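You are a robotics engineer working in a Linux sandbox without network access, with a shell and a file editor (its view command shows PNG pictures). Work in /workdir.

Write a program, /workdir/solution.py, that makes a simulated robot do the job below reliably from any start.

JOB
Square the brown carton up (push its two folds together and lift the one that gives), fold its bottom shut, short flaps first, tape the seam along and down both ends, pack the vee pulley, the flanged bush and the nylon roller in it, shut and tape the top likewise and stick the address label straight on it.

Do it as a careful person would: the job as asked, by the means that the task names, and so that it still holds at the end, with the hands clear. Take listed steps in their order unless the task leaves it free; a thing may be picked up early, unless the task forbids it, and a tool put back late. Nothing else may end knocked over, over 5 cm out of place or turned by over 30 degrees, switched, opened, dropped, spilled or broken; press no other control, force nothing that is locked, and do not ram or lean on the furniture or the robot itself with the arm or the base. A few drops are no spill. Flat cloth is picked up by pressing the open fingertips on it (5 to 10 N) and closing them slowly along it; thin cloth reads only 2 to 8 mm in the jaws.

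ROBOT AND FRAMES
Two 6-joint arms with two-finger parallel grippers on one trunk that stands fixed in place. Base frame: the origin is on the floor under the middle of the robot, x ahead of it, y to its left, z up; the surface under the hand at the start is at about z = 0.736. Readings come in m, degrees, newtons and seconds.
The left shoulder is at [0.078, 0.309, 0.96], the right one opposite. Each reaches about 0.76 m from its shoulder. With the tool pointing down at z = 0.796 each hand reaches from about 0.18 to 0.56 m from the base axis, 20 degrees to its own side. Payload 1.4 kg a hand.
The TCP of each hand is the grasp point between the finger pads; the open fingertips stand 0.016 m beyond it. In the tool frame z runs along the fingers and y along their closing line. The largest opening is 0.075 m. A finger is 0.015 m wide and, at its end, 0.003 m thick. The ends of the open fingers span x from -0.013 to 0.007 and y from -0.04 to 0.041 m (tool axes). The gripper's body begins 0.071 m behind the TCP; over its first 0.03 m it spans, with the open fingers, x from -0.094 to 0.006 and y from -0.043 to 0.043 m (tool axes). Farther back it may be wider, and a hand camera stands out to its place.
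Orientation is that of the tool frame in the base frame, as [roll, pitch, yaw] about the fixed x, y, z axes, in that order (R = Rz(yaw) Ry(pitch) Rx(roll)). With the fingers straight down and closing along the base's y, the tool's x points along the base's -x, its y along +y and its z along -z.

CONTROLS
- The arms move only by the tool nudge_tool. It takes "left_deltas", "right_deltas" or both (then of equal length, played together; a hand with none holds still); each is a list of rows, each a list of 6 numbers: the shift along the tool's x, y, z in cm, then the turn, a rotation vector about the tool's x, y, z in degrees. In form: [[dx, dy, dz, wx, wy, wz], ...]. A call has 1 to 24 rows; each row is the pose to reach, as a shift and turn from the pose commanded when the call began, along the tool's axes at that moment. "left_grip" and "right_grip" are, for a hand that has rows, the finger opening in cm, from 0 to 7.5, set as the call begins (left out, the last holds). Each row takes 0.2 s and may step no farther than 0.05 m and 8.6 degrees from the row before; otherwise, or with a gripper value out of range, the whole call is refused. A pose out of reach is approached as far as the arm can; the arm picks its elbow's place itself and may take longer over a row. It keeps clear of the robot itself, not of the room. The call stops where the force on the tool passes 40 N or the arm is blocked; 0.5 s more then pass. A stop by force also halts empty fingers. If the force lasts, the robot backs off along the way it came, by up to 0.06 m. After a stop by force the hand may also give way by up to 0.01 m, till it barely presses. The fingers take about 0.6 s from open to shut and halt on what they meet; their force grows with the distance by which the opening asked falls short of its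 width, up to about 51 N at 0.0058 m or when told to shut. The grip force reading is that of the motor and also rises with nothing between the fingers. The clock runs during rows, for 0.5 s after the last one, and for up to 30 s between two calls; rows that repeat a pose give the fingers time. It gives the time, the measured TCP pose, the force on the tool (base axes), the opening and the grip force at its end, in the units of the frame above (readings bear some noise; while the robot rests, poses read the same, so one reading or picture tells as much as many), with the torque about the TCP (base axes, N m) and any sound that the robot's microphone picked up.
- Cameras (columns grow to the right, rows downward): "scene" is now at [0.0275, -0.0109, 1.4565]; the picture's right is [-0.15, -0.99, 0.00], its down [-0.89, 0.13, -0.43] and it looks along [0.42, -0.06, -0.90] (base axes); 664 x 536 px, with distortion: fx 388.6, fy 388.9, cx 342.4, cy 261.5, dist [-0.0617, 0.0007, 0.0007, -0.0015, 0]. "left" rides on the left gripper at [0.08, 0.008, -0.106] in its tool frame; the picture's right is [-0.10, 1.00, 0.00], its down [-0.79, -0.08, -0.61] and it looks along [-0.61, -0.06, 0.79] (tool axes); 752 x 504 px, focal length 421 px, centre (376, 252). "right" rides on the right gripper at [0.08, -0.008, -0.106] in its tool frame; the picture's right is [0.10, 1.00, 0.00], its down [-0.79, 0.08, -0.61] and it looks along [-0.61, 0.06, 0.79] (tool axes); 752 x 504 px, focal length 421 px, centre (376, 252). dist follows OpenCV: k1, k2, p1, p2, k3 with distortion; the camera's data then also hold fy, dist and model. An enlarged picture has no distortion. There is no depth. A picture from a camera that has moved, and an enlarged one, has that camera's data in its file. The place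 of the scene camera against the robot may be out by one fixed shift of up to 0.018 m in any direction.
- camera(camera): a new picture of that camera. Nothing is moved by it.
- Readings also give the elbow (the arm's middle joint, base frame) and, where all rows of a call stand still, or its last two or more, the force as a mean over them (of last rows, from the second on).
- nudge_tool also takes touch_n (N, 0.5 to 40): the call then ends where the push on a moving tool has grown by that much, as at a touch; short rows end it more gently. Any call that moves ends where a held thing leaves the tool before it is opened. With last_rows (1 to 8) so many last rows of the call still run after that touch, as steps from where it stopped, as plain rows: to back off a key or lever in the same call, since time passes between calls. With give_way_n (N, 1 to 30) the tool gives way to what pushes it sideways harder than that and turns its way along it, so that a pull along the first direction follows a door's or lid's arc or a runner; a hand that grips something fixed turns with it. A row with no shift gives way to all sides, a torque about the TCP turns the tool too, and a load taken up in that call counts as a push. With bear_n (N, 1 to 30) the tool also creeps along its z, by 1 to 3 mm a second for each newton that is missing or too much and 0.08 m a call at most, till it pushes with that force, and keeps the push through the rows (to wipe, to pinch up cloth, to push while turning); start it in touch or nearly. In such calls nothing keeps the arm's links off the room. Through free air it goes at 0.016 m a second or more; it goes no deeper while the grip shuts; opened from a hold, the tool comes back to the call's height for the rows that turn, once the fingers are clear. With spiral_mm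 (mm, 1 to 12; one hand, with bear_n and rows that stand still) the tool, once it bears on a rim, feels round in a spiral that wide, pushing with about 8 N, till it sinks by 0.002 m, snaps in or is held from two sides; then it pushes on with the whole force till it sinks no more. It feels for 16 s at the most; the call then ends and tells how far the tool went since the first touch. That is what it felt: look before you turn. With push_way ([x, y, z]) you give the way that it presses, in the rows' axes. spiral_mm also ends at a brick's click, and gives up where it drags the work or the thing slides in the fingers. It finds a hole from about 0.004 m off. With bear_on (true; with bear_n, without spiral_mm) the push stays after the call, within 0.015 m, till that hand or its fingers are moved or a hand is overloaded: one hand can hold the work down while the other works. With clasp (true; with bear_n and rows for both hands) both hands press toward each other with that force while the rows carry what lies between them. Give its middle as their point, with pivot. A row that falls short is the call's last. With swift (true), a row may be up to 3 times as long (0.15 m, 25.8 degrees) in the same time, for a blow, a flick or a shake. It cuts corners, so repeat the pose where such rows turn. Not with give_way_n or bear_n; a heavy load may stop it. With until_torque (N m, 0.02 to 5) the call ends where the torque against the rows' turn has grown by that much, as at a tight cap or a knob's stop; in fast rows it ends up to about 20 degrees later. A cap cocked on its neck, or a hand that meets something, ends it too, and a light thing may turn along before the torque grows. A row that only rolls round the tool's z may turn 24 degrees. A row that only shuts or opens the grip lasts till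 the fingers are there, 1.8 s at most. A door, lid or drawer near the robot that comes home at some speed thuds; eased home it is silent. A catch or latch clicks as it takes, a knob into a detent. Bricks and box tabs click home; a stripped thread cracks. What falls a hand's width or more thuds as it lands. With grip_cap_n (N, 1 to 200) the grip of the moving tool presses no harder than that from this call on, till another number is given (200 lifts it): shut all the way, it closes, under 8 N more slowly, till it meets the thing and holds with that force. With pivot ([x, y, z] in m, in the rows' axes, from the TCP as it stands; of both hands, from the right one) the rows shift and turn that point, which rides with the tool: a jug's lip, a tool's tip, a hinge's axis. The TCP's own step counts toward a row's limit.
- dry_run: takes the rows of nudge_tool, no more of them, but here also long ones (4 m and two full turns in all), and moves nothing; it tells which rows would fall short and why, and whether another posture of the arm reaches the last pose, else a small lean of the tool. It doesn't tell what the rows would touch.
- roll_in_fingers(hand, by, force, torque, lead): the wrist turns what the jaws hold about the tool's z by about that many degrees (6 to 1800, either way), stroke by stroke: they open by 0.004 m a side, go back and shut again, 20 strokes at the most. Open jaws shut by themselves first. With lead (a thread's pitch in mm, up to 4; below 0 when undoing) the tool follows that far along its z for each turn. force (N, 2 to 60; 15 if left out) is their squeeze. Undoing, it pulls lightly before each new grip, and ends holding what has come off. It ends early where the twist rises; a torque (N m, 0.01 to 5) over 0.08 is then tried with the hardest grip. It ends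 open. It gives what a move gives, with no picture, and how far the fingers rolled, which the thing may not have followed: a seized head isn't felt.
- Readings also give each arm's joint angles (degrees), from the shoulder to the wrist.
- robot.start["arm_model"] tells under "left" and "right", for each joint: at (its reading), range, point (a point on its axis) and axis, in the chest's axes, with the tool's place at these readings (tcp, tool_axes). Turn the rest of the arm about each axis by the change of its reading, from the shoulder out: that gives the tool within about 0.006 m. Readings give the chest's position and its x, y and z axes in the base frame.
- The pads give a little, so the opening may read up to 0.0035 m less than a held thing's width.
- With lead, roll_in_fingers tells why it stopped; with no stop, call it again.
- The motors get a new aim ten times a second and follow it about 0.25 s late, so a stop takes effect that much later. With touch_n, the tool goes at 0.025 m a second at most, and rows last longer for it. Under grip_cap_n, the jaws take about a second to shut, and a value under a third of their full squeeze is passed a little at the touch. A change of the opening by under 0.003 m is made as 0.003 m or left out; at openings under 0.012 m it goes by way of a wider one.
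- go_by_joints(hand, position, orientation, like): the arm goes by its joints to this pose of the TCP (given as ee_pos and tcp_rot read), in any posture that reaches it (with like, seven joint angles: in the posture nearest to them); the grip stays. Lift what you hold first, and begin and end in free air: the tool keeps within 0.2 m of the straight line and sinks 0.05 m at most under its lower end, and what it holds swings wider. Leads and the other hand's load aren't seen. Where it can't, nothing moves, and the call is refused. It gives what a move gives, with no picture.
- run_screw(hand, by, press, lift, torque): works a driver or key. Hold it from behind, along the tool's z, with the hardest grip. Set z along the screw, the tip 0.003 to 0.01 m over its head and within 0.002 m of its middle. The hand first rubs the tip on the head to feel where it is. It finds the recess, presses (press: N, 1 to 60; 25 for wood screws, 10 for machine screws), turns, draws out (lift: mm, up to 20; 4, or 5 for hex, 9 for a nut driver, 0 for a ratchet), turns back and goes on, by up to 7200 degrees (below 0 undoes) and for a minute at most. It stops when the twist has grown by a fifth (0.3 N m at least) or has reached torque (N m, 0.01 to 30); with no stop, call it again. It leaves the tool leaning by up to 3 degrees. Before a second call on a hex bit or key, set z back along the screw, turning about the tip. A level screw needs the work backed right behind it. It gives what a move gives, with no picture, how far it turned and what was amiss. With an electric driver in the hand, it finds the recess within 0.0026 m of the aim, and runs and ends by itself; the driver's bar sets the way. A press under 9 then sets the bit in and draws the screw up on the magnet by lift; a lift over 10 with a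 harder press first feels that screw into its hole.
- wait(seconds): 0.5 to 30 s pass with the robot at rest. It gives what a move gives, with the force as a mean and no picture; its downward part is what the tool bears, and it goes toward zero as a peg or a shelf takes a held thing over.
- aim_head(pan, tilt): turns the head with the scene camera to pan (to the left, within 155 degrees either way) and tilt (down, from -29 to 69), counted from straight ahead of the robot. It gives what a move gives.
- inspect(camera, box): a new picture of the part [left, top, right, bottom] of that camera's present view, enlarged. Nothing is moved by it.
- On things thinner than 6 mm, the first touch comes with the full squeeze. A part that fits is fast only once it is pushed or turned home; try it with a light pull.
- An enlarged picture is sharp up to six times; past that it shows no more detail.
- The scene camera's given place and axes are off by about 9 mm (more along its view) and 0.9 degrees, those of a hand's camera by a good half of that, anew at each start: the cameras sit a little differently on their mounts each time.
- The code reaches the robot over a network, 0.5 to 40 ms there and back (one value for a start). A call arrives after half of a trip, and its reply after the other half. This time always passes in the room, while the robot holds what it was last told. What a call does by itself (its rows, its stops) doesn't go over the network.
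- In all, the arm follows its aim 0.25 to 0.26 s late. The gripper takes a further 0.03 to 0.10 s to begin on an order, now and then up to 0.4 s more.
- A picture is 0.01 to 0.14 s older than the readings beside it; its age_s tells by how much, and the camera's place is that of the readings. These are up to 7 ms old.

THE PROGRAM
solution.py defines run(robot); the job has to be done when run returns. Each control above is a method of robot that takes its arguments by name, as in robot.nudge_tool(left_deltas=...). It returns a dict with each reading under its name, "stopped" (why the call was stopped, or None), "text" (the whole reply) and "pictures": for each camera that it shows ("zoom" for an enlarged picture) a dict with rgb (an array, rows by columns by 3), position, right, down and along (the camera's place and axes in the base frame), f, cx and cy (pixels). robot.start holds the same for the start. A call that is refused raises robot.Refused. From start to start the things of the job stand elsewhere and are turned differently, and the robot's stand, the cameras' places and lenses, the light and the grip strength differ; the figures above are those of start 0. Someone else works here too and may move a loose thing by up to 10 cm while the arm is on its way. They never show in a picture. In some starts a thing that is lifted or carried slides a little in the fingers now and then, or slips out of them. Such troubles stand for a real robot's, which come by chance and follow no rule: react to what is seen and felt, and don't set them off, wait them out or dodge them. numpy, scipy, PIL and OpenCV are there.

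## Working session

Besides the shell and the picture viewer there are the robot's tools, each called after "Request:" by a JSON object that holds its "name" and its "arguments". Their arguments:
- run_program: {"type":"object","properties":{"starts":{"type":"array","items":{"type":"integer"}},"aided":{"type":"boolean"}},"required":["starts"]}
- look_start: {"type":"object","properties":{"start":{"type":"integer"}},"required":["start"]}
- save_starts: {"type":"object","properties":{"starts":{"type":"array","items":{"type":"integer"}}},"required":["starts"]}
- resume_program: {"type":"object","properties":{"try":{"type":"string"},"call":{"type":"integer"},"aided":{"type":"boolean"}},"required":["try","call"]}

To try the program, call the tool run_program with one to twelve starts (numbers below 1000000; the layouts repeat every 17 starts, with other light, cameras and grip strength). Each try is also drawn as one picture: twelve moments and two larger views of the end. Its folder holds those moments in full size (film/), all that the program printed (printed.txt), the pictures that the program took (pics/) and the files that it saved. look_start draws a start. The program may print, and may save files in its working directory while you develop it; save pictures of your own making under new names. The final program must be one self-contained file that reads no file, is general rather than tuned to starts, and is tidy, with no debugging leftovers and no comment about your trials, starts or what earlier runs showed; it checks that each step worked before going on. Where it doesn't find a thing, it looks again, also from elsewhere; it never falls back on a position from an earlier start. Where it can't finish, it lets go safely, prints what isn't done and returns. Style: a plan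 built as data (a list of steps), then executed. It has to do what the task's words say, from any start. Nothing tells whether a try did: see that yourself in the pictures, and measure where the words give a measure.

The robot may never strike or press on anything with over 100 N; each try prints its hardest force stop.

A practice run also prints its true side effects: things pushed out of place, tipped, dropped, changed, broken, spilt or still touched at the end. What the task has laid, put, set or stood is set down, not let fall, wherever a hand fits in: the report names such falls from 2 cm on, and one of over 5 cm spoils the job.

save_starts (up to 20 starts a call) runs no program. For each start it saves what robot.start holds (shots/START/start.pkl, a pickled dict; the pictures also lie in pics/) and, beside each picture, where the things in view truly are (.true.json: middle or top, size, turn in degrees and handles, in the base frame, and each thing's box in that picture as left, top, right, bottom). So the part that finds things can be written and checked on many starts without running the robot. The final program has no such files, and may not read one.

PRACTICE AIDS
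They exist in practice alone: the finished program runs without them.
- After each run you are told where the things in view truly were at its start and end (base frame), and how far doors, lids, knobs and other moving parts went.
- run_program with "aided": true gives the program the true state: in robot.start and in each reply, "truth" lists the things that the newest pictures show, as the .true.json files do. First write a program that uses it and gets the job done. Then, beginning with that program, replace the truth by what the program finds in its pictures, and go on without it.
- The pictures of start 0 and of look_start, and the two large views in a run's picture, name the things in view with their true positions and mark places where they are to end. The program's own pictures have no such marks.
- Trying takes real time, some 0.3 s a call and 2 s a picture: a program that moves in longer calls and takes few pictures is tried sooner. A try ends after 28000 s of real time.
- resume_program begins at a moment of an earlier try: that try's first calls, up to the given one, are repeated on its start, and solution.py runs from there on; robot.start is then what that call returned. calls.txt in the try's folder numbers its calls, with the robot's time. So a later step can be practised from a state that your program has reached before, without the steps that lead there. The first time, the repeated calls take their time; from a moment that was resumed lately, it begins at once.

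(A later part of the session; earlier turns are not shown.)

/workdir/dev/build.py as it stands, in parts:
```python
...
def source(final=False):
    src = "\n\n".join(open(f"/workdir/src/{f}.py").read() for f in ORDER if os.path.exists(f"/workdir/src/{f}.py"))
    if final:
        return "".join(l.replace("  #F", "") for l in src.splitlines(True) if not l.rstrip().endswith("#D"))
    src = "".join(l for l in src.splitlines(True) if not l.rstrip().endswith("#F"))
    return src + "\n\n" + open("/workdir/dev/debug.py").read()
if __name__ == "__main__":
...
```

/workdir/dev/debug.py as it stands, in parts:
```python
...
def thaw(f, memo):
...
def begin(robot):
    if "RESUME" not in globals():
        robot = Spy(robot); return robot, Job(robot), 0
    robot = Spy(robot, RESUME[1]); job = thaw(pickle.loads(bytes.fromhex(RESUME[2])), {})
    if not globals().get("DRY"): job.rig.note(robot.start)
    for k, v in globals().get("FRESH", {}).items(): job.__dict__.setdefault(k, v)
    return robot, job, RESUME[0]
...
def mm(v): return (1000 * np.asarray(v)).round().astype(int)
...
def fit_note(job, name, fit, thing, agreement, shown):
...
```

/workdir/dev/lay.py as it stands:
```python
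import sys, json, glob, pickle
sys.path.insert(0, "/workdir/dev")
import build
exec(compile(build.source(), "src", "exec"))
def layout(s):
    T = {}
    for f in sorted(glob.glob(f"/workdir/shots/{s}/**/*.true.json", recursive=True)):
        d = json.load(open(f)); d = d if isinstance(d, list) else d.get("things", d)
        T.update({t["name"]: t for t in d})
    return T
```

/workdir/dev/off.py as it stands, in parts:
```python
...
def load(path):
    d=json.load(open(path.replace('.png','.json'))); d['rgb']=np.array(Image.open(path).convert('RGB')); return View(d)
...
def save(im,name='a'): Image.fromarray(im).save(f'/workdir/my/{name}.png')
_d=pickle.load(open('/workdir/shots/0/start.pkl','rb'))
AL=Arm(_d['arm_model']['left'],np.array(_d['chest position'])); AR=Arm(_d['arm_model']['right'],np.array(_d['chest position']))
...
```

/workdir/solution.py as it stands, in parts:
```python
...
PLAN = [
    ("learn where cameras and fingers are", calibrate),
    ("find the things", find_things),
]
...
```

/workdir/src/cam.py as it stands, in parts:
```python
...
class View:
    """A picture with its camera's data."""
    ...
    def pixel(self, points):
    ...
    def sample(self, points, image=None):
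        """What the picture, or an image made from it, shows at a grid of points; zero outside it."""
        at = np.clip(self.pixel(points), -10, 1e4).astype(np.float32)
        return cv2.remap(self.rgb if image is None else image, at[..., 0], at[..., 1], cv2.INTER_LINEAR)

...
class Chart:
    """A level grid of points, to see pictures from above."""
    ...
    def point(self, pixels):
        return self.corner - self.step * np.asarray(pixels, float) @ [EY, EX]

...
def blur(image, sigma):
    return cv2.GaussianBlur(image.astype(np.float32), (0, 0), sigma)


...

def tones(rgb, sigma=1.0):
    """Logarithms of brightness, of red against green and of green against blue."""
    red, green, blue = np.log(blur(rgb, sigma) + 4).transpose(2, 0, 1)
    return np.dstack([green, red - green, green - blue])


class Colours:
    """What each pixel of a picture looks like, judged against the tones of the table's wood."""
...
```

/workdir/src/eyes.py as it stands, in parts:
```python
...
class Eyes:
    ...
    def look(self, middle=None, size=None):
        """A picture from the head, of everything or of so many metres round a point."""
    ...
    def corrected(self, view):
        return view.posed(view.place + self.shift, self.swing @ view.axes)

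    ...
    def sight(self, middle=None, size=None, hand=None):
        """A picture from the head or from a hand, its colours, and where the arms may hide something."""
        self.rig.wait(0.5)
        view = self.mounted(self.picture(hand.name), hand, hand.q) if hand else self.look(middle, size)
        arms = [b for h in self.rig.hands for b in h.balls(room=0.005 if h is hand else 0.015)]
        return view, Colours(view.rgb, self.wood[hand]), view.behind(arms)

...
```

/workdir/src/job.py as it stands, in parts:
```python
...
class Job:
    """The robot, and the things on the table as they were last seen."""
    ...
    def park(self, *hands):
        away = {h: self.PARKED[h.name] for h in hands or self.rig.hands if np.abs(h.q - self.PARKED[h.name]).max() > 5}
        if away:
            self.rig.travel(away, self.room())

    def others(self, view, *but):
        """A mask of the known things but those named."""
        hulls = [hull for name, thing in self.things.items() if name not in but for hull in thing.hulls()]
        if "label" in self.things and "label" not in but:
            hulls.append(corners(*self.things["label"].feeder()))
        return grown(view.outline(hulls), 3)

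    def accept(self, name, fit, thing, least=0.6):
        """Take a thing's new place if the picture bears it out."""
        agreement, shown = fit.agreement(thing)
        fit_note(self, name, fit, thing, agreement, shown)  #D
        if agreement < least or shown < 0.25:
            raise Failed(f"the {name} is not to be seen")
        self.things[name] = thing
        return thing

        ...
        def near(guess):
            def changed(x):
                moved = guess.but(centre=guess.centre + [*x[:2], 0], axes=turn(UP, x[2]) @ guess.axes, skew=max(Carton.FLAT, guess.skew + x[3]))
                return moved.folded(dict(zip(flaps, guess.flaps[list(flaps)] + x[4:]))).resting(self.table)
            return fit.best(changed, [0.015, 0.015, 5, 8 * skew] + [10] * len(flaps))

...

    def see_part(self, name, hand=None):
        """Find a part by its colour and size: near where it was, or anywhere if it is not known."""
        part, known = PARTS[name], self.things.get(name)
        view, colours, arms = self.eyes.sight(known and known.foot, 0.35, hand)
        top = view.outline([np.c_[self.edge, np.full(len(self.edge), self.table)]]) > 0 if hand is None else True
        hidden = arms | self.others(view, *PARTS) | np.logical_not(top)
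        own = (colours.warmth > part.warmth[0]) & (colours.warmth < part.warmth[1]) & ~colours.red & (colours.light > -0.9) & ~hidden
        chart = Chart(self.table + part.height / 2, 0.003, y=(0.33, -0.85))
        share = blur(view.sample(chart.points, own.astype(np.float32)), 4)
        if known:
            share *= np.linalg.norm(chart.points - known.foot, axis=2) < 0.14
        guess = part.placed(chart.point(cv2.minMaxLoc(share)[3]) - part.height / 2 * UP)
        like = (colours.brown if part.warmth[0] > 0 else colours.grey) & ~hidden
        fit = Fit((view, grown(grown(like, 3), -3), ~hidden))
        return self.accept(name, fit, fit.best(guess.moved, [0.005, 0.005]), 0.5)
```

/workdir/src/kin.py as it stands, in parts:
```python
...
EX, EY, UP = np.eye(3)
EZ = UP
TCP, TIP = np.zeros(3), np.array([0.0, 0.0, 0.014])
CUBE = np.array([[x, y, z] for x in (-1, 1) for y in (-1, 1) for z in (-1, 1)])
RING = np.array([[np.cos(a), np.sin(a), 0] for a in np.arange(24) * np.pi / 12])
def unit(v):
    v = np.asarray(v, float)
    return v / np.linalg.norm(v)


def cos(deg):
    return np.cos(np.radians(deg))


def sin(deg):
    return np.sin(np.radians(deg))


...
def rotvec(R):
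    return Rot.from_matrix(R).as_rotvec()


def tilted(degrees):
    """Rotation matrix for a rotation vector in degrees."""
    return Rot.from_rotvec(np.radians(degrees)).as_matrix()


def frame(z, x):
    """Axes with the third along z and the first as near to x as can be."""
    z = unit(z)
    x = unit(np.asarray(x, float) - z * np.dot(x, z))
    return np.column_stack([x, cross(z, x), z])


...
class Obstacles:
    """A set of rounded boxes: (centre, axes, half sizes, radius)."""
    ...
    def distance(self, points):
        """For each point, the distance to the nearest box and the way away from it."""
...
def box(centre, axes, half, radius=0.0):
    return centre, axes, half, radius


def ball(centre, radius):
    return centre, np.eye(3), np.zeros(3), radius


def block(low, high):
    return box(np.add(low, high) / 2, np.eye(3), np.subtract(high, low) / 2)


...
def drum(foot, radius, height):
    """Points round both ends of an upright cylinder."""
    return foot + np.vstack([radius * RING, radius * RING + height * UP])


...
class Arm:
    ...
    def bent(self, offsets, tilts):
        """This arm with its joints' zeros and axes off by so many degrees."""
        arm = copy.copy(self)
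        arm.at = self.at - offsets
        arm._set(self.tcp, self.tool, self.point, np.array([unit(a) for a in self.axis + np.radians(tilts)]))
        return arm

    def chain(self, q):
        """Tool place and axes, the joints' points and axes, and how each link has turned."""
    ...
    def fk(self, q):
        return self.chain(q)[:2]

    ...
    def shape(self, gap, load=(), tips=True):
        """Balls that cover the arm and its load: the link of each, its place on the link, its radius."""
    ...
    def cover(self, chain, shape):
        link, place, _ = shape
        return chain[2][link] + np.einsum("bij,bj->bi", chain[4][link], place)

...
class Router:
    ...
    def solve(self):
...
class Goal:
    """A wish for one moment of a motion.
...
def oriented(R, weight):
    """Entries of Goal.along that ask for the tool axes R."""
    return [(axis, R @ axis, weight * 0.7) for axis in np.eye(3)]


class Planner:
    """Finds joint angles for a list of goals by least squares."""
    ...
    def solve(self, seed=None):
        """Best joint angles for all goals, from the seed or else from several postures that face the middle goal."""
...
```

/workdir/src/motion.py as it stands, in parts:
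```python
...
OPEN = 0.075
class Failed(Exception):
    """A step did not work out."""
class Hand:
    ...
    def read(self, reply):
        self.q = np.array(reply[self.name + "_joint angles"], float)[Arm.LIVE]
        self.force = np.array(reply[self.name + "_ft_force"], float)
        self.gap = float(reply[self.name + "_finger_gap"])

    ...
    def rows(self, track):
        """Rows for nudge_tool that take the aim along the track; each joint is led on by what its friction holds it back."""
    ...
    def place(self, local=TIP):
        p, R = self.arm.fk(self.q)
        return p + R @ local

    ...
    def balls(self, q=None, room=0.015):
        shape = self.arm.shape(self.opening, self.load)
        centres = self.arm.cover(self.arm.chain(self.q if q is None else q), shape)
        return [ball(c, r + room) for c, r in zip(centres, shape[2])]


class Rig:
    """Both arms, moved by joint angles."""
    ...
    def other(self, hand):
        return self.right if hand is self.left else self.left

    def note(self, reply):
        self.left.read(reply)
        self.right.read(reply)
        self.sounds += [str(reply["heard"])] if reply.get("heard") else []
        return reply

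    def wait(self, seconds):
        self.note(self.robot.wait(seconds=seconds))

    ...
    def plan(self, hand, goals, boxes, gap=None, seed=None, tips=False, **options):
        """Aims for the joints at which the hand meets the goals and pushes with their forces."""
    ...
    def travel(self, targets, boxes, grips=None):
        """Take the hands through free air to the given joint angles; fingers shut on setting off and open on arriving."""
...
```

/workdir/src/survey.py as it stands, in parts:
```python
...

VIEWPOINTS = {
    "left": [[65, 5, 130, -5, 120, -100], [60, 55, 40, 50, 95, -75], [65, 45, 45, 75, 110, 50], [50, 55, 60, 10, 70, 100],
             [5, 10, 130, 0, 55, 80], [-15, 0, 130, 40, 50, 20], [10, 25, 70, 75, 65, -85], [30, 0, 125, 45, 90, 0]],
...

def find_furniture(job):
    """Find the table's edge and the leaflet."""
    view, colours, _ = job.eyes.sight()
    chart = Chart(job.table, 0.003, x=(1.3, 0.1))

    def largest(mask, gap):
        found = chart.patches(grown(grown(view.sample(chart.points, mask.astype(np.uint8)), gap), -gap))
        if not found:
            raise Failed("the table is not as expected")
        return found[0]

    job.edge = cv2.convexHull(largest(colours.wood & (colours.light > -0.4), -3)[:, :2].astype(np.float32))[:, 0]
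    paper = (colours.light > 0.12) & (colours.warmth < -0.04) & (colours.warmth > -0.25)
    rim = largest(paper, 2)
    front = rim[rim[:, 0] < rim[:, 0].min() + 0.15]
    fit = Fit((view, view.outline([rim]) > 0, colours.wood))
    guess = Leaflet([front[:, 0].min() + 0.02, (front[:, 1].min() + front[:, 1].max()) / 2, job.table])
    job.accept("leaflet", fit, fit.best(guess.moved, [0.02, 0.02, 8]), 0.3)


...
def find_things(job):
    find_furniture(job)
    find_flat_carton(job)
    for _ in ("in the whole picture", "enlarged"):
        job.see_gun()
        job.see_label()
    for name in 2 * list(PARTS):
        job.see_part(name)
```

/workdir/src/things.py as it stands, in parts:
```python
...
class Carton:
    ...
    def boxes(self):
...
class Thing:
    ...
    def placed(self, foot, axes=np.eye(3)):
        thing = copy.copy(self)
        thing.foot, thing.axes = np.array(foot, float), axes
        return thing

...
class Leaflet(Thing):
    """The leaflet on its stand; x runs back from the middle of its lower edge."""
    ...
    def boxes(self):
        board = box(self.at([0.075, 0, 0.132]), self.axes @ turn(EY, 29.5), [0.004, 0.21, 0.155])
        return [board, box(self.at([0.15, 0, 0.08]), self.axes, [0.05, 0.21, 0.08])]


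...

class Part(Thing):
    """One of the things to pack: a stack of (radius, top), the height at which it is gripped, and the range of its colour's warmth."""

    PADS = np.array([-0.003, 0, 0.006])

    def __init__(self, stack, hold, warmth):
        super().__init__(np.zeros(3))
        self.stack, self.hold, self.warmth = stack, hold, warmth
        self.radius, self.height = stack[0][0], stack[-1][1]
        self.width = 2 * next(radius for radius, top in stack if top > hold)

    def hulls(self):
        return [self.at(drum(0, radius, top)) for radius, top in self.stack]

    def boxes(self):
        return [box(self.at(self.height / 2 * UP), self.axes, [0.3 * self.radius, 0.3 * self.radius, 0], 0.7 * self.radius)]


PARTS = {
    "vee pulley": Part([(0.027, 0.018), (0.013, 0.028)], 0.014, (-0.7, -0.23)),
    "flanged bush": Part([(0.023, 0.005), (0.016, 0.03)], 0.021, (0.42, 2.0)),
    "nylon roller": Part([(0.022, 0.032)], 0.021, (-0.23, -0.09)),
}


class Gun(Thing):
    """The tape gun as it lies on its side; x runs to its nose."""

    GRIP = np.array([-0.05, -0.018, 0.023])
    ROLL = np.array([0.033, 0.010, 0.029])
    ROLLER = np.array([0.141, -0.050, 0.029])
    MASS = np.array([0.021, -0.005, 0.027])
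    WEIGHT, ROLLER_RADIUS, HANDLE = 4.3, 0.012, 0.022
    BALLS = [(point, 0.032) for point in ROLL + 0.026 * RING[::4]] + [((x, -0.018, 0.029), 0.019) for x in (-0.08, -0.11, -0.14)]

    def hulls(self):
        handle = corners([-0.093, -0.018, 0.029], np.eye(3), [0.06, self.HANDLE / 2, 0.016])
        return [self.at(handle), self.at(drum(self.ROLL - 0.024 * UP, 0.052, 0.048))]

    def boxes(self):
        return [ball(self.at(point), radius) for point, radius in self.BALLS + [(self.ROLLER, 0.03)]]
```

```bash
cd /workdir && cat > /tmp/design.py <<'EOF'
exec(open('/workdir/dev/lay.py').read())
class R: start=pickle.load(open('/workdir/shots/0/start.pkl','rb'))
rig=Rig(R); rng=np.random.default_rng(1)
room=[block([-1,-2,0],[2,2,0.85]),block([-0.2,-0.42,0.85],[0.15,0.42,0.9])]+Leaflet([0.56,-0.15,0.74]).boxes()+[block([0,0.38,0],[2,2,0.9])]
out={}
for h in rig.hands:
    O=Obstacles(room+rig.other(h).balls(Job.PARKED[rig.other(h).name])); sh=h.arm.shape(OPEN)
    cands=[]
    while len(cands)<500:
        q=np.round(rng.uniform([-50,-20,20,-20,20,-105],[80,70,140,100,160,105])/5)*5
        if np.any(q<h.arm.range[:,0]+9) or np.any(q>h.arm.range[:,1]-9): continue
        p,Rm=h.arm.fk(q); c=p+Rm@[0.08,0,-0.106]; d=Rm@unit([-0.5,0,0.86])
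        if -d[2]<cos(42): continue
        t=c+d*(0.74-c[2])/d[2]
        if not(0.38<t[0]<0.62 and -0.7<t[1]<0.16 and c[2]<1.15 and Rm[2,2]<-0.3): continue
        if (O.distance(h.arm.cover(h.arm.chain(q),sh))[0]-sh[2]).min()<0.025: continue
        cands.append(q)
    def f(x,q,cam):
        p,Rm=h.stated.bent(2*x[:6],0.3*x[12:30].reshape(6,3)).fk(q); p0,R0=h.stated.fk(q)
        if cam: p=p+Rm@([0.08,0,-0.106]+0.005*x[6:9]); Rm=Rm@tilted(0.5*x[9:12])
        W=tilted(0.9*x[33:36]); p=W@(p-[0,0,1.45])+0.012*x[30:33]
        return np.r_[p/0.001,np.degrees(rotvec(W@Rm@R0.T))/0.2]
    J=lambda q,cam:np.array([(f(0.01*e,q,cam)-f(0*e,q,cam))/0.01 for e in np.eye(36)]).T
    work=[Planner(h.arm,sh,[Goal(np.array([x,y,0.8]),[(EZ,-UP,0.3)])],[ball(-UP,0)]).solve()[0][0] for x in (0.38,0.5) for y in ((0.15,-0.05) if h.side>0 else (-0.5,-0.1))]
    Wk=np.vstack([J(q,0)[:3] for q in work]); Js=[J(q,1) for q in cands]; I=[j.T@j for j in Js]
    pick=[]
    cost=lambda idx:np.trace(Wk@np.linalg.solve(np.eye(36)+sum(I[i] for i in idx),Wk.T))/len(work)
    for k in range(9): pick.append(min((i for i in range(500) if i not in pick),key=lambda i:cost(pick+[i])))
    for k in range(9): pick.pop(0); pick.append(min((i for i in range(500) if i not in pick),key=lambda i:cost(pick+[i])))
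    print(h.name,np.sqrt(cost(pick))); out[h.name]=sorted(cands[i].astype(int).tolist() for i in pick)
p='/workdir/src/survey.py'; s=open(p).read()
a=s.index("VIEWPOINTS = {"); b=s.index("def find_furniture")
t="VIEWPOINTS = {\n"
for n,Q in out.items():
    t+=f'    "{n}": [\n'+"".join("        "+", ".join(map(str,Q[i:i+3]))+",\n" for i in (0,3,6))+"    ],\n"
t+="}\n\n\n"; print(t); open(p,'w').write(s[:a]+t+s[b:])
EOF
python3 /tmp/design.py && dev/build.py LOUD=1
```

```text
left 1.407986906748257
right 1.3580496147430792
VIEWPOINTS = {
    "left": [
        [-30, -15, 140, 40, 30, 65], [10, 40, 65, 75, 80, -85], [20, 55, 65, 55, 25, 95],
        [25, 65, 35, 75, 35, 95], [30, 35, 75, 60, 100, 100], [50, 65, 25, 65, 85, 95],
        [65, 10, 130, 0, 120, -90], [75, 10, 135, 35, 155, -105], [75, 65, 40, 65, 145, -85],
    ],
    "right": [
        [-50, 40, 70, 70, 85, -95], [-40, 40, 70, 60, 90, 80], [-20, 25, 105, 70, 25, 95],
        [0, 55, 60, 60, 155, -90], [5, 10, 130, 5, 60, 100], [15, 65, 30, 75, 55, 35],
        [20, 30, 110, 25, 160, -105], [50, 45, 55, 70, 95, -100], [70, -10, 130, 70, 135, -15],
    ],
}
```

Request:
{"name": "run_program", "arguments": {"starts": [6], "aided": true}}

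```text
start 6: the program ran to its end; ended at 138 s after 102 calls; force stops 0; side effects: none; picture: runs/052_start6/film.png
truly, at the start (base frame, m): brown carton middle [0.444, -0.187, 0.744], turned -96.0 degrees; vee pulley middle [0.332, 0.139, 0.756], turned -128.0 degrees; brown carton inside top [0.403, -0.182, 0.82], turned -96.0 degrees; flanged bush middle [0.434, 0.184, 0.757], turned 146.0 degrees; nylon roller middle [0.451, 0.069, 0.758], turned -34.0 degrees; address label middle [0.555, 0.074, 0.817], turned -75.0 degrees; top nut middle [0.378, 0.557, 0.749], turned 94.0 degrees; brown carton left bottom flap middle [0.366, -0.148, 0.75], turned to 0.0 degrees (shut 90.0, open 0.0); brown carton front bottom flap middle [0.359, -0.178, 0.744], turned to 0.0 degrees (shut 90.0, open 0.0); die spring middle [0.485, 0.524, 0.767], turned -86.0 degrees; brown carton left wall middle [0.448, -0.157, 0.75], turned to 2.0 degrees (shut 90.0, open 0.0); brown carton back bottom flap middle [0.343, -0.327, 0.753], turned to 0.0 degrees (shut 90.0, open 0.0); brown carton back wall middle [0.429, -0.336, 0.753], turned to 178.0 degrees (shut 90.0, open 0.0); strip guide middle [0.343, 0.71, 0.747], turned -80.0 degrees; backing plate middle [0.468, 0.643, 0.752], turned -89.0 degrees; brown carton left top flap middle [0.53, -0.165, 0.75], turned to 0.0 degrees (shut 90.0, open 0.0)
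truly, at the end (base frame, m): brown carton middle [0.444, -0.187, 0.744], turned -96.0 degrees; vee pulley middle [0.332, 0.139, 0.756], turned -128.0 degrees; brown carton inside top [0.403, -0.182, 0.82], turned -96.0 degrees; flanged bush middle [0.434, 0.184, 0.757], turned 146.0 degrees; nylon roller middle [0.451, 0.069, 0.758], turned -34.0 degrees; address label middle [0.555, 0.074, 0.817], turned -75.0 degrees; top nut middle [0.378, 0.557, 0.749], turned 94.0 degrees; die spring middle [0.485, 0.524, 0.767], turned -86.0 degrees; brown carton back bottom flap middle [0.343, -0.327, 0.753], turned to 0.0 degrees (shut 90.0, open 0.0); brown carton back wall middle [0.429, -0.336, 0.753], turned to 178.0 degrees (shut 90.0, open 0.0); headed punch middle [0.571, 0.595, 0.779], turned -86.0 degrees; backing plate middle [0.468, 0.643, 0.752], turned -89.0 degrees; brown carton back top flap middle [0.515, -0.345, 0.753], turned to 0.0 degrees (shut 90.0, open 0.0); punch block middle [0.569, 0.62, 0.756], turned -86.0 degrees
truly, parts that move: brown carton left bottom flap turns from 90 (shut) to 0 (open) degrees: 0 at the start, 0 to 0 on the way, 0 at the end; brown carton front bottom flap turns from 90 (shut) to 0 (open) degrees: 0 at the start, 0 to 0 on the way, 0 at the end; brown carton left wall turns from 90 (shut) to 0 (open) degrees: 2 at the start, 2 to 2 on the way, 2 at the end; brown carton back bottom flap turns from 90 (shut) to 0 (open) degrees: 0 at the start, 0 to 0 on the way, 0 at the end; brown carton back wall turns from 90 (shut) to 0 (open) degrees: 178 at the start, 178 to 178 on the way, 178 at the end; brown carton left top flap turns from 90 (shut) to 0 (open) degrees: 0 at the start, 0 to 0 on the way, 0 at the end; brown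 carton back top flap turns from 90 (shut) to 0 (open) degrees: 0 at the start, 0 to 0 on the way, 0 at the end; brown carton front top flap turns from 90 (shut) to 0 (open) degrees: 0 at the start, 0 to 0 on the way, 0 at the end
2 == 0 learn where cameras and fingers are t=0
8 see leaflet a=0.58 s=0.91 [ 0.737 -0.122  0.74 ] 12
76 calib ties 18 med 0.28 tips [ 2.2 -1.  -0.4 -0.9  1.4  3.3 -0.8  2.6] max 2.8 table err 2
76 == 1 find the things t=116
78 see leaflet a=0.50 s=0.91 [ 0.734 -0.144  0.744] 11
82 see carton a=0.96 s=0.99 [ 0.428 -0.276  0.75 ] az=-99 nz=90 th=4 [0 0 0 0] err [ -8 -15   1] -3.0 th 2 fl [0 0 0 0]
84 see gun a=0.97 s=0.94 [ 0.589 -0.548  0.744] 0
86 see label a=0.96 s=1.00 [0.56  0.058 0.744] 12 err [  5 -16] -2.6
88 see gun a=0.87 s=0.97 [ 0.587 -0.547  0.744] 2
90 see label a=0.94 s=1.00 [0.558 0.057 0.744] 13 err [  3 -17] -2.3
92 see vee pulley a=1.00 s=1.00 [0.337 0.131 0.744] 0 err [ 5 -8] 0.0
94 see flanged bush a=1.00 s=0.95 [0.441 0.171 0.744] 0 err [  7 -13] 0.0
96 see nylon roller a=0.96 s=0.76 [0.461 0.057 0.744] 0 err [ 10 -12] 0.0
98 see vee pulley a=1.00 s=0.99 [0.336 0.13  0.744] 0 err [ 4 -9] 0.0
100 see flanged bush a=1.00 s=0.98 [0.441 0.171 0.744] 0 err [  7 -13] 0.0
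102 see nylon roller a=0.37 s=0.69 [0.464 0.057 0.744] 0 err [ 13 -12] 0.0
102 FAILED the nylon roller is not to be seen <- find_things see_part accept
Could not find the things: the nylon roller is not to be seen.
```

```bash
cd /workdir && cat > dev/t_tips.py <<'EOF'
def t_tips(job):
    rig=job.rig; ims=[]
    for h,pts in ((rig.left,[(0.42,-0.05,0.80),(0.36,0.05,0.9),(0.45,-0.2,0.85)]),(rig.right,[(0.42,-0.4,0.80),(0.42,-0.05,0.80),(0.5,-0.55,0.85)])):
        for p in pts:
            p=np.array(p); d=unit((p-h.arm.point[0])*[1,1,0])
            q=rig.plan(h,[Goal(p,oriented(frame(d*sin(35)-UP*cos(35),d),0.1))],job.room(),gap=0)[0]
            rig.travel({h:q},job.room(sunk=-0.04),{h:0}); rig.wait(1)
            v=job.eyes.look(h.place(),0.2); im=v.rgb.copy(); c=v.pixel(h.place(np.array([-0.003,0,0.016])))
            cv2.drawMarker(im,tuple(c.round().astype(int)),(255,0,0),cv2.MARKER_CROSS,33,1)
            x,y=c.astype(int); ims.append(im[y-120:y+120,x-150:x+150])
        job.park(h)
    cv2.imwrite("tips.jpg",np.vstack([np.hstack(ims[:3]),np.hstack(ims[3:])])[...,::-1])
PLAN[1]=("tips",t_tips)
EOF
dev/build.py 52:1 +t_tips LOUD=1
```

```text
resume 052_start6 call 76
```

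Request:
{"name": "resume_program", "arguments": {"try": "052_start6", "call": 76}}

```text
start 6: the program ran to its end; ended at 152 s after 20 calls; force stops 0; side effects: none; picture: runs/053_start6/film.png
truly, at the start (base frame, m): brown carton middle [0.444, -0.187, 0.744], turned -96.0 degrees; vee pulley middle [0.332, 0.139, 0.756], turned -128.0 degrees; brown carton inside top [0.403, -0.182, 0.82], turned -96.0 degrees; flanged bush middle [0.434, 0.184, 0.757], turned 146.0 degrees; nylon roller middle [0.451, 0.069, 0.758], turned -34.0 degrees; address label middle [0.555, 0.074, 0.817], turned -75.0 degrees; top nut middle [0.378, 0.557, 0.749], turned 94.0 degrees; brown carton left bottom flap middle [0.366, -0.148, 0.75], turned to 0.0 degrees (shut 90.0, open 0.0); brown carton front bottom flap middle [0.359, -0.178, 0.744], turned to 0.0 degrees (shut 90.0, open 0.0); die spring middle [0.485, 0.524, 0.767], turned -86.0 degrees; brown carton left wall middle [0.448, -0.157, 0.75], turned to 2.0 degrees (shut 90.0, open 0.0); brown carton back bottom flap middle [0.343, -0.327, 0.753], turned to 0.0 degrees (shut 90.0, open 0.0); brown carton back wall middle [0.429, -0.336, 0.753], turned to 178.0 degrees (shut 90.0, open 0.0); strip guide middle [0.343, 0.71, 0.747], turned -80.0 degrees; backing plate middle [0.468, 0.643, 0.752], turned -89.0 degrees; brown carton left top flap middle [0.53, -0.165, 0.75], turned to 0.0 degrees (shut 90.0, open 0.0)
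truly, at the end (base frame, m): vee pulley middle [0.332, 0.139, 0.756], turned -128.0 degrees; brown carton inside top [0.403, -0.182, 0.82], turned -96.0 degrees; flanged bush middle [0.434, 0.184, 0.757], turned 146.0 degrees; nylon roller middle [0.451, 0.069, 0.758], turned -34.0 degrees; address label middle [0.555, 0.074, 0.817], turned -75.0 degrees; top nut middle [0.378, 0.557, 0.749], turned 94.0 degrees; die spring middle [0.485, 0.524, 0.767], turned -86.0 degrees; brown carton back bottom flap middle [0.343, -0.327, 0.753], turned to 0.0 degrees (shut 90.0, open 0.0); brown carton back wall middle [0.429, -0.336, 0.753], turned to 178.0 degrees (shut 90.0, open 0.0); headed punch middle [0.571, 0.595, 0.779], turned -86.0 degrees; backing plate middle [0.468, 0.643, 0.752], turned -89.0 degrees; strip guide middle [0.343, 0.71, 0.747], turned -80.0 degrees; brown carton back top flap middle [0.515, -0.345, 0.753], turned to 0.0 degrees (shut 90.0, open 0.0); punch block middle [0.569, 0.62, 0.756], turned -86.0 degrees
truly, parts that move: brown carton left bottom flap turns from 90 (shut) to 0 (open) degrees: 0 at the start, 0 to 0 on the way, 0 at the end; brown carton front bottom flap turns from 90 (shut) to 0 (open) degrees: 0 at the start, 0 to 0 on the way, 0 at the end; brown carton left wall turns from 90 (shut) to 0 (open) degrees: 2 at the start, 2 to 2 on the way, 2 at the end; brown carton back bottom flap turns from 90 (shut) to 0 (open) degrees: 0 at the start, 0 to 0 on the way, 0 at the end; brown carton back wall turns from 90 (shut) to 0 (open) degrees: 178 at the start, 178 to 178 on the way, 178 at the end; brown carton left top flap turns from 90 (shut) to 0 (open) degrees: 0 at the start, 0 to 0 on the way, 0 at the end; brown carton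 back top flap turns from 90 (shut) to 0 (open) degrees: 0 at the start, 0 to 0 on the way, 0 at the end; brown carton front top flap turns from 90 (shut) to 0 (open) degrees: 0 at the start, 0 to 0 on the way, 0 at the end
76 == 1 tips t=116
76 plan left in t_tips: miss 0 depth -53 off 54
79 plan left in t_tips: miss 0 depth -137 off 49
82 plan left in t_tips: miss 0 depth -47 off 58
86 plan right in t_tips: miss 0 depth -47 off 50
89 plan right in t_tips: miss 0 depth -50 off 53
92 plan right in t_tips: miss 0 depth -104 off 55
96 == 2 end t=152
```

View /workdir/runs/053_start6/tips.jpg

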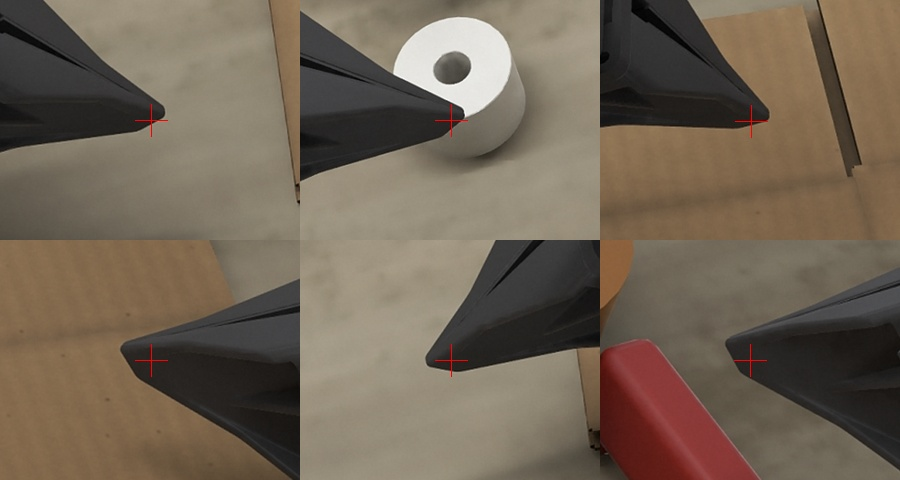

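```bash
cd /workdir && cat >> dev/lay.py <<'EOF'
import os
from PIL import Image
os.path.exists("/workdir/my/a.png") and os.remove("/workdir/my/a.png")
def rundir(r):
    n, _, s = str(r).partition("_")
    return sorted(glob.glob(f"/workdir/runs/{int(n):03d}_start{s or '*'}"))[0]
def state(r, k): return thaw(pickle.loads(pickle.load(open(rundir(r) + "/states.pkl", "rb"))[k][1]), {})
def logof(r): return pickle.load(open(rundir(r) + "/log.pkl", "rb"))
def pic(r, n):
    f = glob.glob(rundir(r) + f"/p{n:04d}_*.png")[0]
    d = json.load(open(f[:-3] + "json")); d["rgb"] = np.array(Image.open(f).convert("RGB")); return d
def save(im, name="a"): Image.fromarray(im).save(f"/workdir/my/{name}.png")
EOF
python3 - <<'EOF'
exec(open('/workdir/dev/lay.py').read())
job=state(52,1); obs=iter([(13,-8),(13,-7),(18,-5),(-29,-11),(-24,0),(-24,-16)]); rows=[]
for n,name,kw,r in logof(53):
    if name=='wait': job.rig.note(r); last=r
    if name=='inspect':
        h=job.rig.hands[len(rows)//3]; v=job.eyes.corrected(View(pic(53,n))); p,R=h.arm.fk(h.q)
        rows.append((v,p,R,v.pixel(p+R@[-0.003,0,0.016])+next(obs))); print(h.q,R[:,2],R[:,0],mm(h.stated.fk(h.q)[0]-last[h.name+'_ee_pos']),v.rgb.shape)
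for rr in (rows[:3],rows[3:],rows):
    s=least_squares(lambda x:np.concatenate([v.pixel(p+R@(x/1000))-o for v,p,R,o in rr]+[(x-[3,0,16])/5]),np.zeros(3)); print(s.x,s.fun.round(0))
for h in job.rig.hands: print(h.stated.at-h.arm.at, job.eyes.mounts[h][0])
print(job.eyes.shift,np.degrees(rotvec(job.eyes.swing)))
EOF
```

```text
[ 27.3  47.5  91.6  31.   56.1 113. ] [-0.114 -0.583 -0.805] [-0.097 -0.8    0.593] [0 0 0] (536, 664, 3)
[ 17.6  16.5 117.8  37.1  52.8 113.7] [-0.051 -0.632 -0.774] [ 0.066 -0.775  0.628] [0 0 0] (536, 664, 3)
[ 40.   72.5  29.2  59.4  63.3 113.7] [-0.06  -0.557 -0.828] [-0.346 -0.767  0.541] [0 0 0] (536, 664, 3)
[-35.8  28.6 130.9   7.5  50.1 112.9] [ 0.489  0.418 -0.766] [0.67  0.381 0.636] [0 0 0] (536, 664, 3)
[ 18.5  37.1 112.3  16.2  52.1 113.8] [-0.03   0.615 -0.788] [0.083 0.787 0.611] [0 0 0] (536, 664, 3)
[-43.6  42.5  88.   34.2  54.8 112.9] [ 0.524  0.276 -0.806] [0.736 0.33  0.591] [0 0 0] (536, 664, 3)
[ 2.481  0.013 16.38 ] [ 1.  1. -0. -3. -2.  1. -0.  0.  0.]
[ 3.906 -0.348 20.753] [ 5. -4. -3.  6.  1.  2.  0. -0.  1.]
[ 2.869 -1.212 18.864] [ 7. -0.  6. -5.  3.  1. 10. -0.  4.  5.  6.  4. -0. -0.  1.]
[ 1.478 -0.466  0.29  -2.455 -0.787  1.761] [ 0.085  0.006 -0.119]
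[-1.769  1.371 -2.195  4.753  1.166  1.017] [ 0.083 -0.006 -0.107]
[-0.016  0.012  0.009] [-0.699 -0.538 -2.18 ]
```

View /workdir/runs/052_start6/p0102_fit0.jpg

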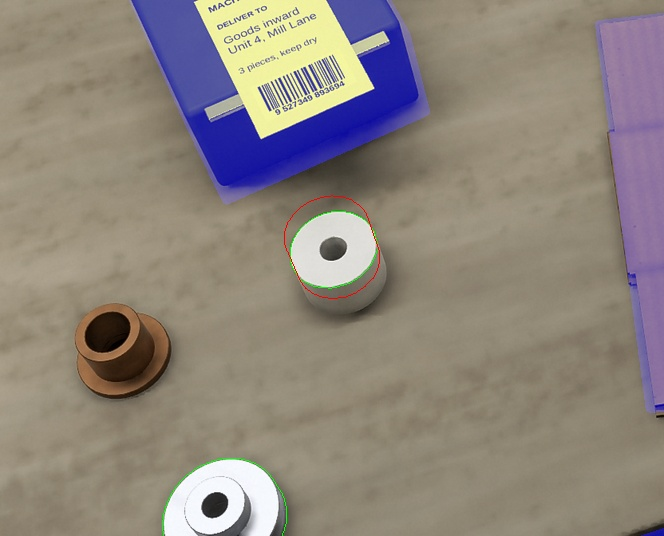

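```bash
cd /workdir && python3 - <<'EOF'
p='/workdir/src/cam.py'; s=open(p).read()
s=s.replace('''def tones(rgb''','''def roundness(light, radius):
    """For each pixel, the share of the circle round it that runs along an edge."""
    down, right = np.gradient(blur(light, 1))
    edges = (right + 1j * down) ** 2 / (right ** 2 + down ** 2 + 0.015 ** 2)
    return sum((np.roll(edges, (-round(radius * y), -round(radius * x)), (0, 1)) * (x - 1j * y) ** 2).real for x, y, _ in RING) / len(RING)


def tones(rgb''')
open(p,'w').write(s)
p='/workdir/src/things.py'; s=open(p).read()
a=s.index('class Part(Thing)'); b=s.index('class Gun(Thing)')
s=s[:a]+'''class Part(Thing):
    """One of the things to pack: a stack of (radius, top), the radius of its bore, its colour, and the height at which it is gripped."""

    PADS = np.array([-0.003, 0, 0.006])

    def __init__(self, stack, bore, colour, hold):
        super().__init__(np.zeros(3))
        self.stack, self.colour, self.hold = stack, colour, hold
        self.radius, self.height = stack[0][0], stack[-1][1]
        self.circles = stack + [(bore, self.height)]
        self.width = 2 * next(radius for radius, top in stack if top > hold)

    def hulls(self):
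        return [self.at(drum(0, radius, top)) for radius, top in self.stack]

    def boxes(self):
        return [box(self.at(self.height / 2 * UP), self.axes, [0.3 * self.radius, 0.3 * self.radius, 0], 0.7 * self.radius)]

    def spotted(self, view, colours, near, reach):
        """The likeliest place of the part within reach of a point that is level with its foot, and how likely it is, up to 1."""
        chart, step = Chart(near[2], 0.001, *(near[:2, None] + [reach + 0.03, -reach - 0.03])), 0.001
        circles = [roundness(view.sample(chart.points + top * UP, colours.light), radius / step) for radius, top in self.circles]
        coloured = blur(view.sample(chart.points + self.height * UP, getattr(colours, self.colour).astype(np.float32)), 10)
        _, score, _, at = cv2.minMaxLoc((np.mean(circles, axis=0) + np.min(circles, axis=0)) / 2 * np.minimum(3 * coloured, 1))
        return self.placed(chart.point(at)), score


PARTS = {
    "vee pulley": Part([(0.027, 0.018), (0.013, 0.028)], 0.005, "grey", 0.014),
    "flanged bush": Part([(0.023, 0.005), (0.016, 0.03)], 0.0115, "brown", 0.021),
    "nylon roller": Part([(0.022, 0.032)], 0.0065, "grey", 0.021),
}


'''+s[b:]
s=s.replace('''        chart, step = Chart(near[2], 0.001, *(near[:2, None] + [reach + 0.03, -reach - 0.03])), 0.001''','''        chart = Chart(near[2], 0.001, *(near[:2, None] + [reach + 0.03, -reach - 0.03]))''').replace("radius / step)","radius / chart.step)")
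open(p,'w').write(s)
EOF
python3 - <<'EOF'
exec(open('/workdir/dev/lay.py').read())
job=state(52,1); T=layout(6)
for n in (78,92,96,102):
    v=job.eyes.corrected(View(pic(52,n))); c=Colours(v.rgb,job.eyes.wood[None]); t=time.time()
    print(n,[(lambda p,s:(mm(p.foot-T[k]['centre'])[:2].tolist(),round(s,2)))(*P.spotted(v,c,np.array([0.46,0.05,job.table]),0.25)) for k,P in PARTS.items()],time.time()-t)
for k,P in PARTS.items():
    p,_=P.spotted(v,c,np.array([0.46,0.05,job.table]),0.25) if 'pul' not in k else (None,0)
    vv=job.eyes.corrected(View(pic(52,{'v':98,'f':100,'n':102}[k[0]]))); cc=Colours(vv.rgb,job.eyes.wood[None]); p,s=P.spotted(vv,cc,np.array([0.46,0.05,job.table]),0.25)
    ch=Chart(job.table,0.0005,*(p.foot[:2,None]+[0.04,-0.04]))
    for r,top in P.circles:
        print(k,s,r,[round(roundness(vv.sample(ch.points+top*UP,cc.light),(r+d)/0.0005)[76:85,76:85].max(),2) for d in np.arange(-3,4)*0.0005])
for s in range(17):
    d=pickle.load(open(f'/workdir/shots/{s}/start.pkl','rb')); v=View(d['pictures']['scene']); T=layout(s); z=T['nylon roller']['foot_top_z'][0]
    wood=np.median(tones(v.sample(Chart(z,0.003,(0.7,0.35),(0.28,-0.75)).points)),axis=(0,1)); c=Colours(v.rgb,wood)
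    print(s,[(lambda p,s:(mm(p.foot-T[k]['centre'])[:2].tolist(),round(s,2)))(*P.spotted(v,c,np.array([0.46,0.05,z]),0.25)) for k,P in PARTS.items() if k in T])
EOF
```

```text
78 [([5, -11], 0.48), ([6, -12], 0.7), ([4, -13], 0.97)] 0.25440335273742676
92 [([5, -11], 0.48), ([6, -12], 0.7), ([4, -13], 0.97)] 0.22843289375305176
96 [([5, -11], 0.48), ([6, -12], 0.7), ([4, -13], 0.97)] 0.23176956176757812
102 [([4, -9], 0.67), ([8, -13], 0.73), ([2, -14], 0.98)] 0.1906270980834961
vee pulley 0.6898804129410822 0.027 [np.float64(0.88), np.float64(0.98), np.float64(0.99), np.float64(0.99), np.float64(0.97), np.float64(0.87), np.float64(0.73)]
vee pulley 0.6898804129410822 0.013 [np.float64(0.52), np.float64(0.48), np.float64(0.59), np.float64(0.65), np.float64(0.62), np.float64(0.6), np.float64(0.57)]
vee pulley 0.6898804129410822 0.005 [np.float64(0.64), np.float64(0.89), np.float64(0.97), np.float64(0.99), np.float64(0.99), np.float64(0.99), np.float64(0.99)]
flanged bush 0.7200909363784163 0.023 [np.float64(0.54), np.float64(0.56), np.float64(0.61), np.float64(0.69), np.float64(0.69), np.float64(0.71), np.float64(0.69)]
flanged bush 0.7200909363784163 0.016 [np.float64(0.64), np.float64(0.72), np.float64(0.83), np.float64(0.85), np.float64(0.77), np.float64(0.7), np.float64(0.52)]
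flanged bush 0.7200909363784163 0.0115 [np.float64(0.95), np.float64(0.99), np.float64(1.0), np.float64(1.0), np.float64(0.98), np.float64(0.81), np.float64(0.73)]
nylon roller 0.9821981650029249 0.022 [np.float64(0.74), np.float64(0.93), np.float64(0.97), np.float64(0.99), np.float64(0.98), np.float64(0.92), np.float64(0.74)]
nylon roller 0.9821981650029249 0.0065 [np.float64(0.9), np.float64(0.89), np.float64(0.94), np.float64(0.98), np.float64(0.99), np.float64(0.98), np.float64(0.96)]
0 [([-6, 23], 0.46), ([-8, 23], 0.62), ([-6, 21], 0.97)]
1 [([-10, -2], 0.63), ([-12, -2], 0.69), ([-9, -2], 0.97)]
2 [([-8, -3], 0.68), ([-8, -5], 0.75), ([-8, -2], 0.97)]
3 [([-26, -127], 0.44), ([13, -15], 0.47), ([16, -12], 0.95)]
4 [([-4, 14], 0.57), ([-4, 13], 0.45), ([0, 16], 0.96)]
5 [([6, -6], 0.68), ([5, -4], 0.57), ([6, -5], 0.97)]
6 [([7, -1], 0.49), ([3, -2], 0.72), ([4, -2], 0.96)]
7 [([14, -18], 0.46), ([22, -17], 0.71), ([12, -17], 0.96)]
8 [([-14, 18], 0.67), ([-17, 11], 0.59), ([-13, 13], 0.97)]
9 [([-4, 8], 0.61), ([-9, 2], 0.49), ([-7, 8], 0.96)]
10 [([-153, 76], 0.45), ([-8, -3], 0.6), ([-12, -4], 0.94)]
11 [([14, 18], 0.52), ([8, 13], 0.49), ([12, 15], 0.95)]
12 [([7, -4], 0.55), ([5, -4], 0.5), ([3, -2], 0.93)]
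13 [([-14, 21], 0.67), ([-12, 17], 0.63), ([-18, 21], 0.92)]
14 [([17, 14], 0.55), ([17, 14], 0.7), ([16, 19], 0.95)]
15 [([3, 17], 0.46), ([-2, 16], 0.54), ([2, 15], 0.96)]
16 [([-9, -6], 0.64), ([193, -345], 0.22), ([-12, -14], 0.96)]
```

```bash
cd /workdir && python3 - <<'EOF'
p='/workdir/src/things.py'; s=open(p).read()
s=s.replace('''        self.circles = stack + [(bore, self.height)]
        self.width = 2 * next(radius for radius, top in stack if top > hold)
''','''        body = next((radius, top) for radius, top in stack if top > hold)
        self.width, self.circles = 2 * body[0], [body, (bore, self.height)]
''').replace('0.005, "grey"','0.0055, "grey"').replace("0.0115,","0.011,").replace("0.0065,","0.007,")
open(p,'w').write(s)
p='/workdir/src/job.py'; s=open(p).read()
a=s.index('    def see_part')
s=s[:a]+'''    def see_part(self, name, hand=None):
        """Find a part: from the hand or the head where it was, or else anywhere on the table."""
        known = [(self.things[name].foot, 0.14)] if name in self.things else []
        for near, reach in known + [(np.array([0.47, y, self.table]), 0.28) for y in (0.05, -0.45) if not hand]:
            view, colours, _ = self.eyes.sight(near, 2.3 * reach, hand)
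            part, score = PARTS[name].spotted(view, colours, near, reach)
            fit_note(self, name, None, part, score, 1)  #D
            if score > 0.6:
                self.things[name] = part
                return part
        raise Failed(f"the {name} is not to be seen")
'''
a=s.index('    def others('); b=s.index('    def accept(')
s=s[:a]+s[b:]
open(p,'w').write(s)
p='/workdir/dev/debug.py'; s=open(p).read()
s=s.replace('''    if not globals().get("DRY"):
        for i, (view''','''    if fit and not globals().get("DRY"):
        for i, (view''')
open(p,'w').write(s)
p='/workdir/src/survey.py'; s=open(p).read()
s=s.replace("for name in 2 * list(PARTS):","for name in PARTS:")
open(p,'w').write(s)
EOF
sed -i 's/TCP, TIP = np.zeros(3), np.array(\[0.0, 0.0, 0.014\])/TCP, TIP = np.zeros(3), np.array([0.002, 0.0, 0.014])/' src/kin.py
python3 - <<'EOF'
exec(open('/workdir/dev/lay.py').read())
for s in range(17):
    d=pickle.load(open(f'/workdir/shots/{s}/start.pkl','rb')); v=View(d['pictures']['scene']); T=layout(s); z=T['nylon roller']['foot_top_z'][0]
    wood=np.median(tones(v.sample(Chart(z,0.003,(0.7,0.35),(0.28,-0.75)).points)),axis=(0,1)); c=Colours(v.rgb,wood)
    print(s,[(lambda p,s:(int(np.linalg.norm(mm(p.foot-T[k]['centre'])[:2])),round(s,2)))(*P.spotted(v,c,np.array([0.46,0.05,z]),0.25)) for k,P in PARTS.items() if k in T],end=' ')
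EOF
dev/build.py
```

```text
0 [(24, 0.97), (24, 0.64), (21, 0.97)] 1 [(12, 0.84), (12, 0.7), (9, 0.97)] 2 [(10, 0.94), (9, 0.76), (8, 0.97)] 3 [(132, 0.6), (20, 0.67), (20, 0.95)] 4 [(14, 0.93), (17, 0.57), (16, 0.96)] 5 [(7, 0.87), (5, 0.6), (7, 0.97)] 6 [(5, 0.98), (6, 0.76), (4, 0.96)] 7 [(21, 0.97), (27, 0.74), (20, 0.96)] 8 [(23, 0.83), (21, 0.66), (18, 0.97)] 9 [(9, 0.97), (7, 0.58), (10, 0.96)] 10 [(17, 0.62), (8, 0.66), (13, 0.94)] 11 [(21, 0.86), (10, 0.64), (19, 0.94)] 12 [(7, 0.72), (21, 0.59), (3, 0.92)] 13 [(26, 0.91), (20, 0.66), (27, 0.91)] 14 [(21, 0.97), (22, 0.7), (24, 0.94)] 15 [(17, 0.97), (16, 0.59), (15, 0.96)] 16 [(11, 0.98), (405, 0.38), (18, 0.96)] 
```

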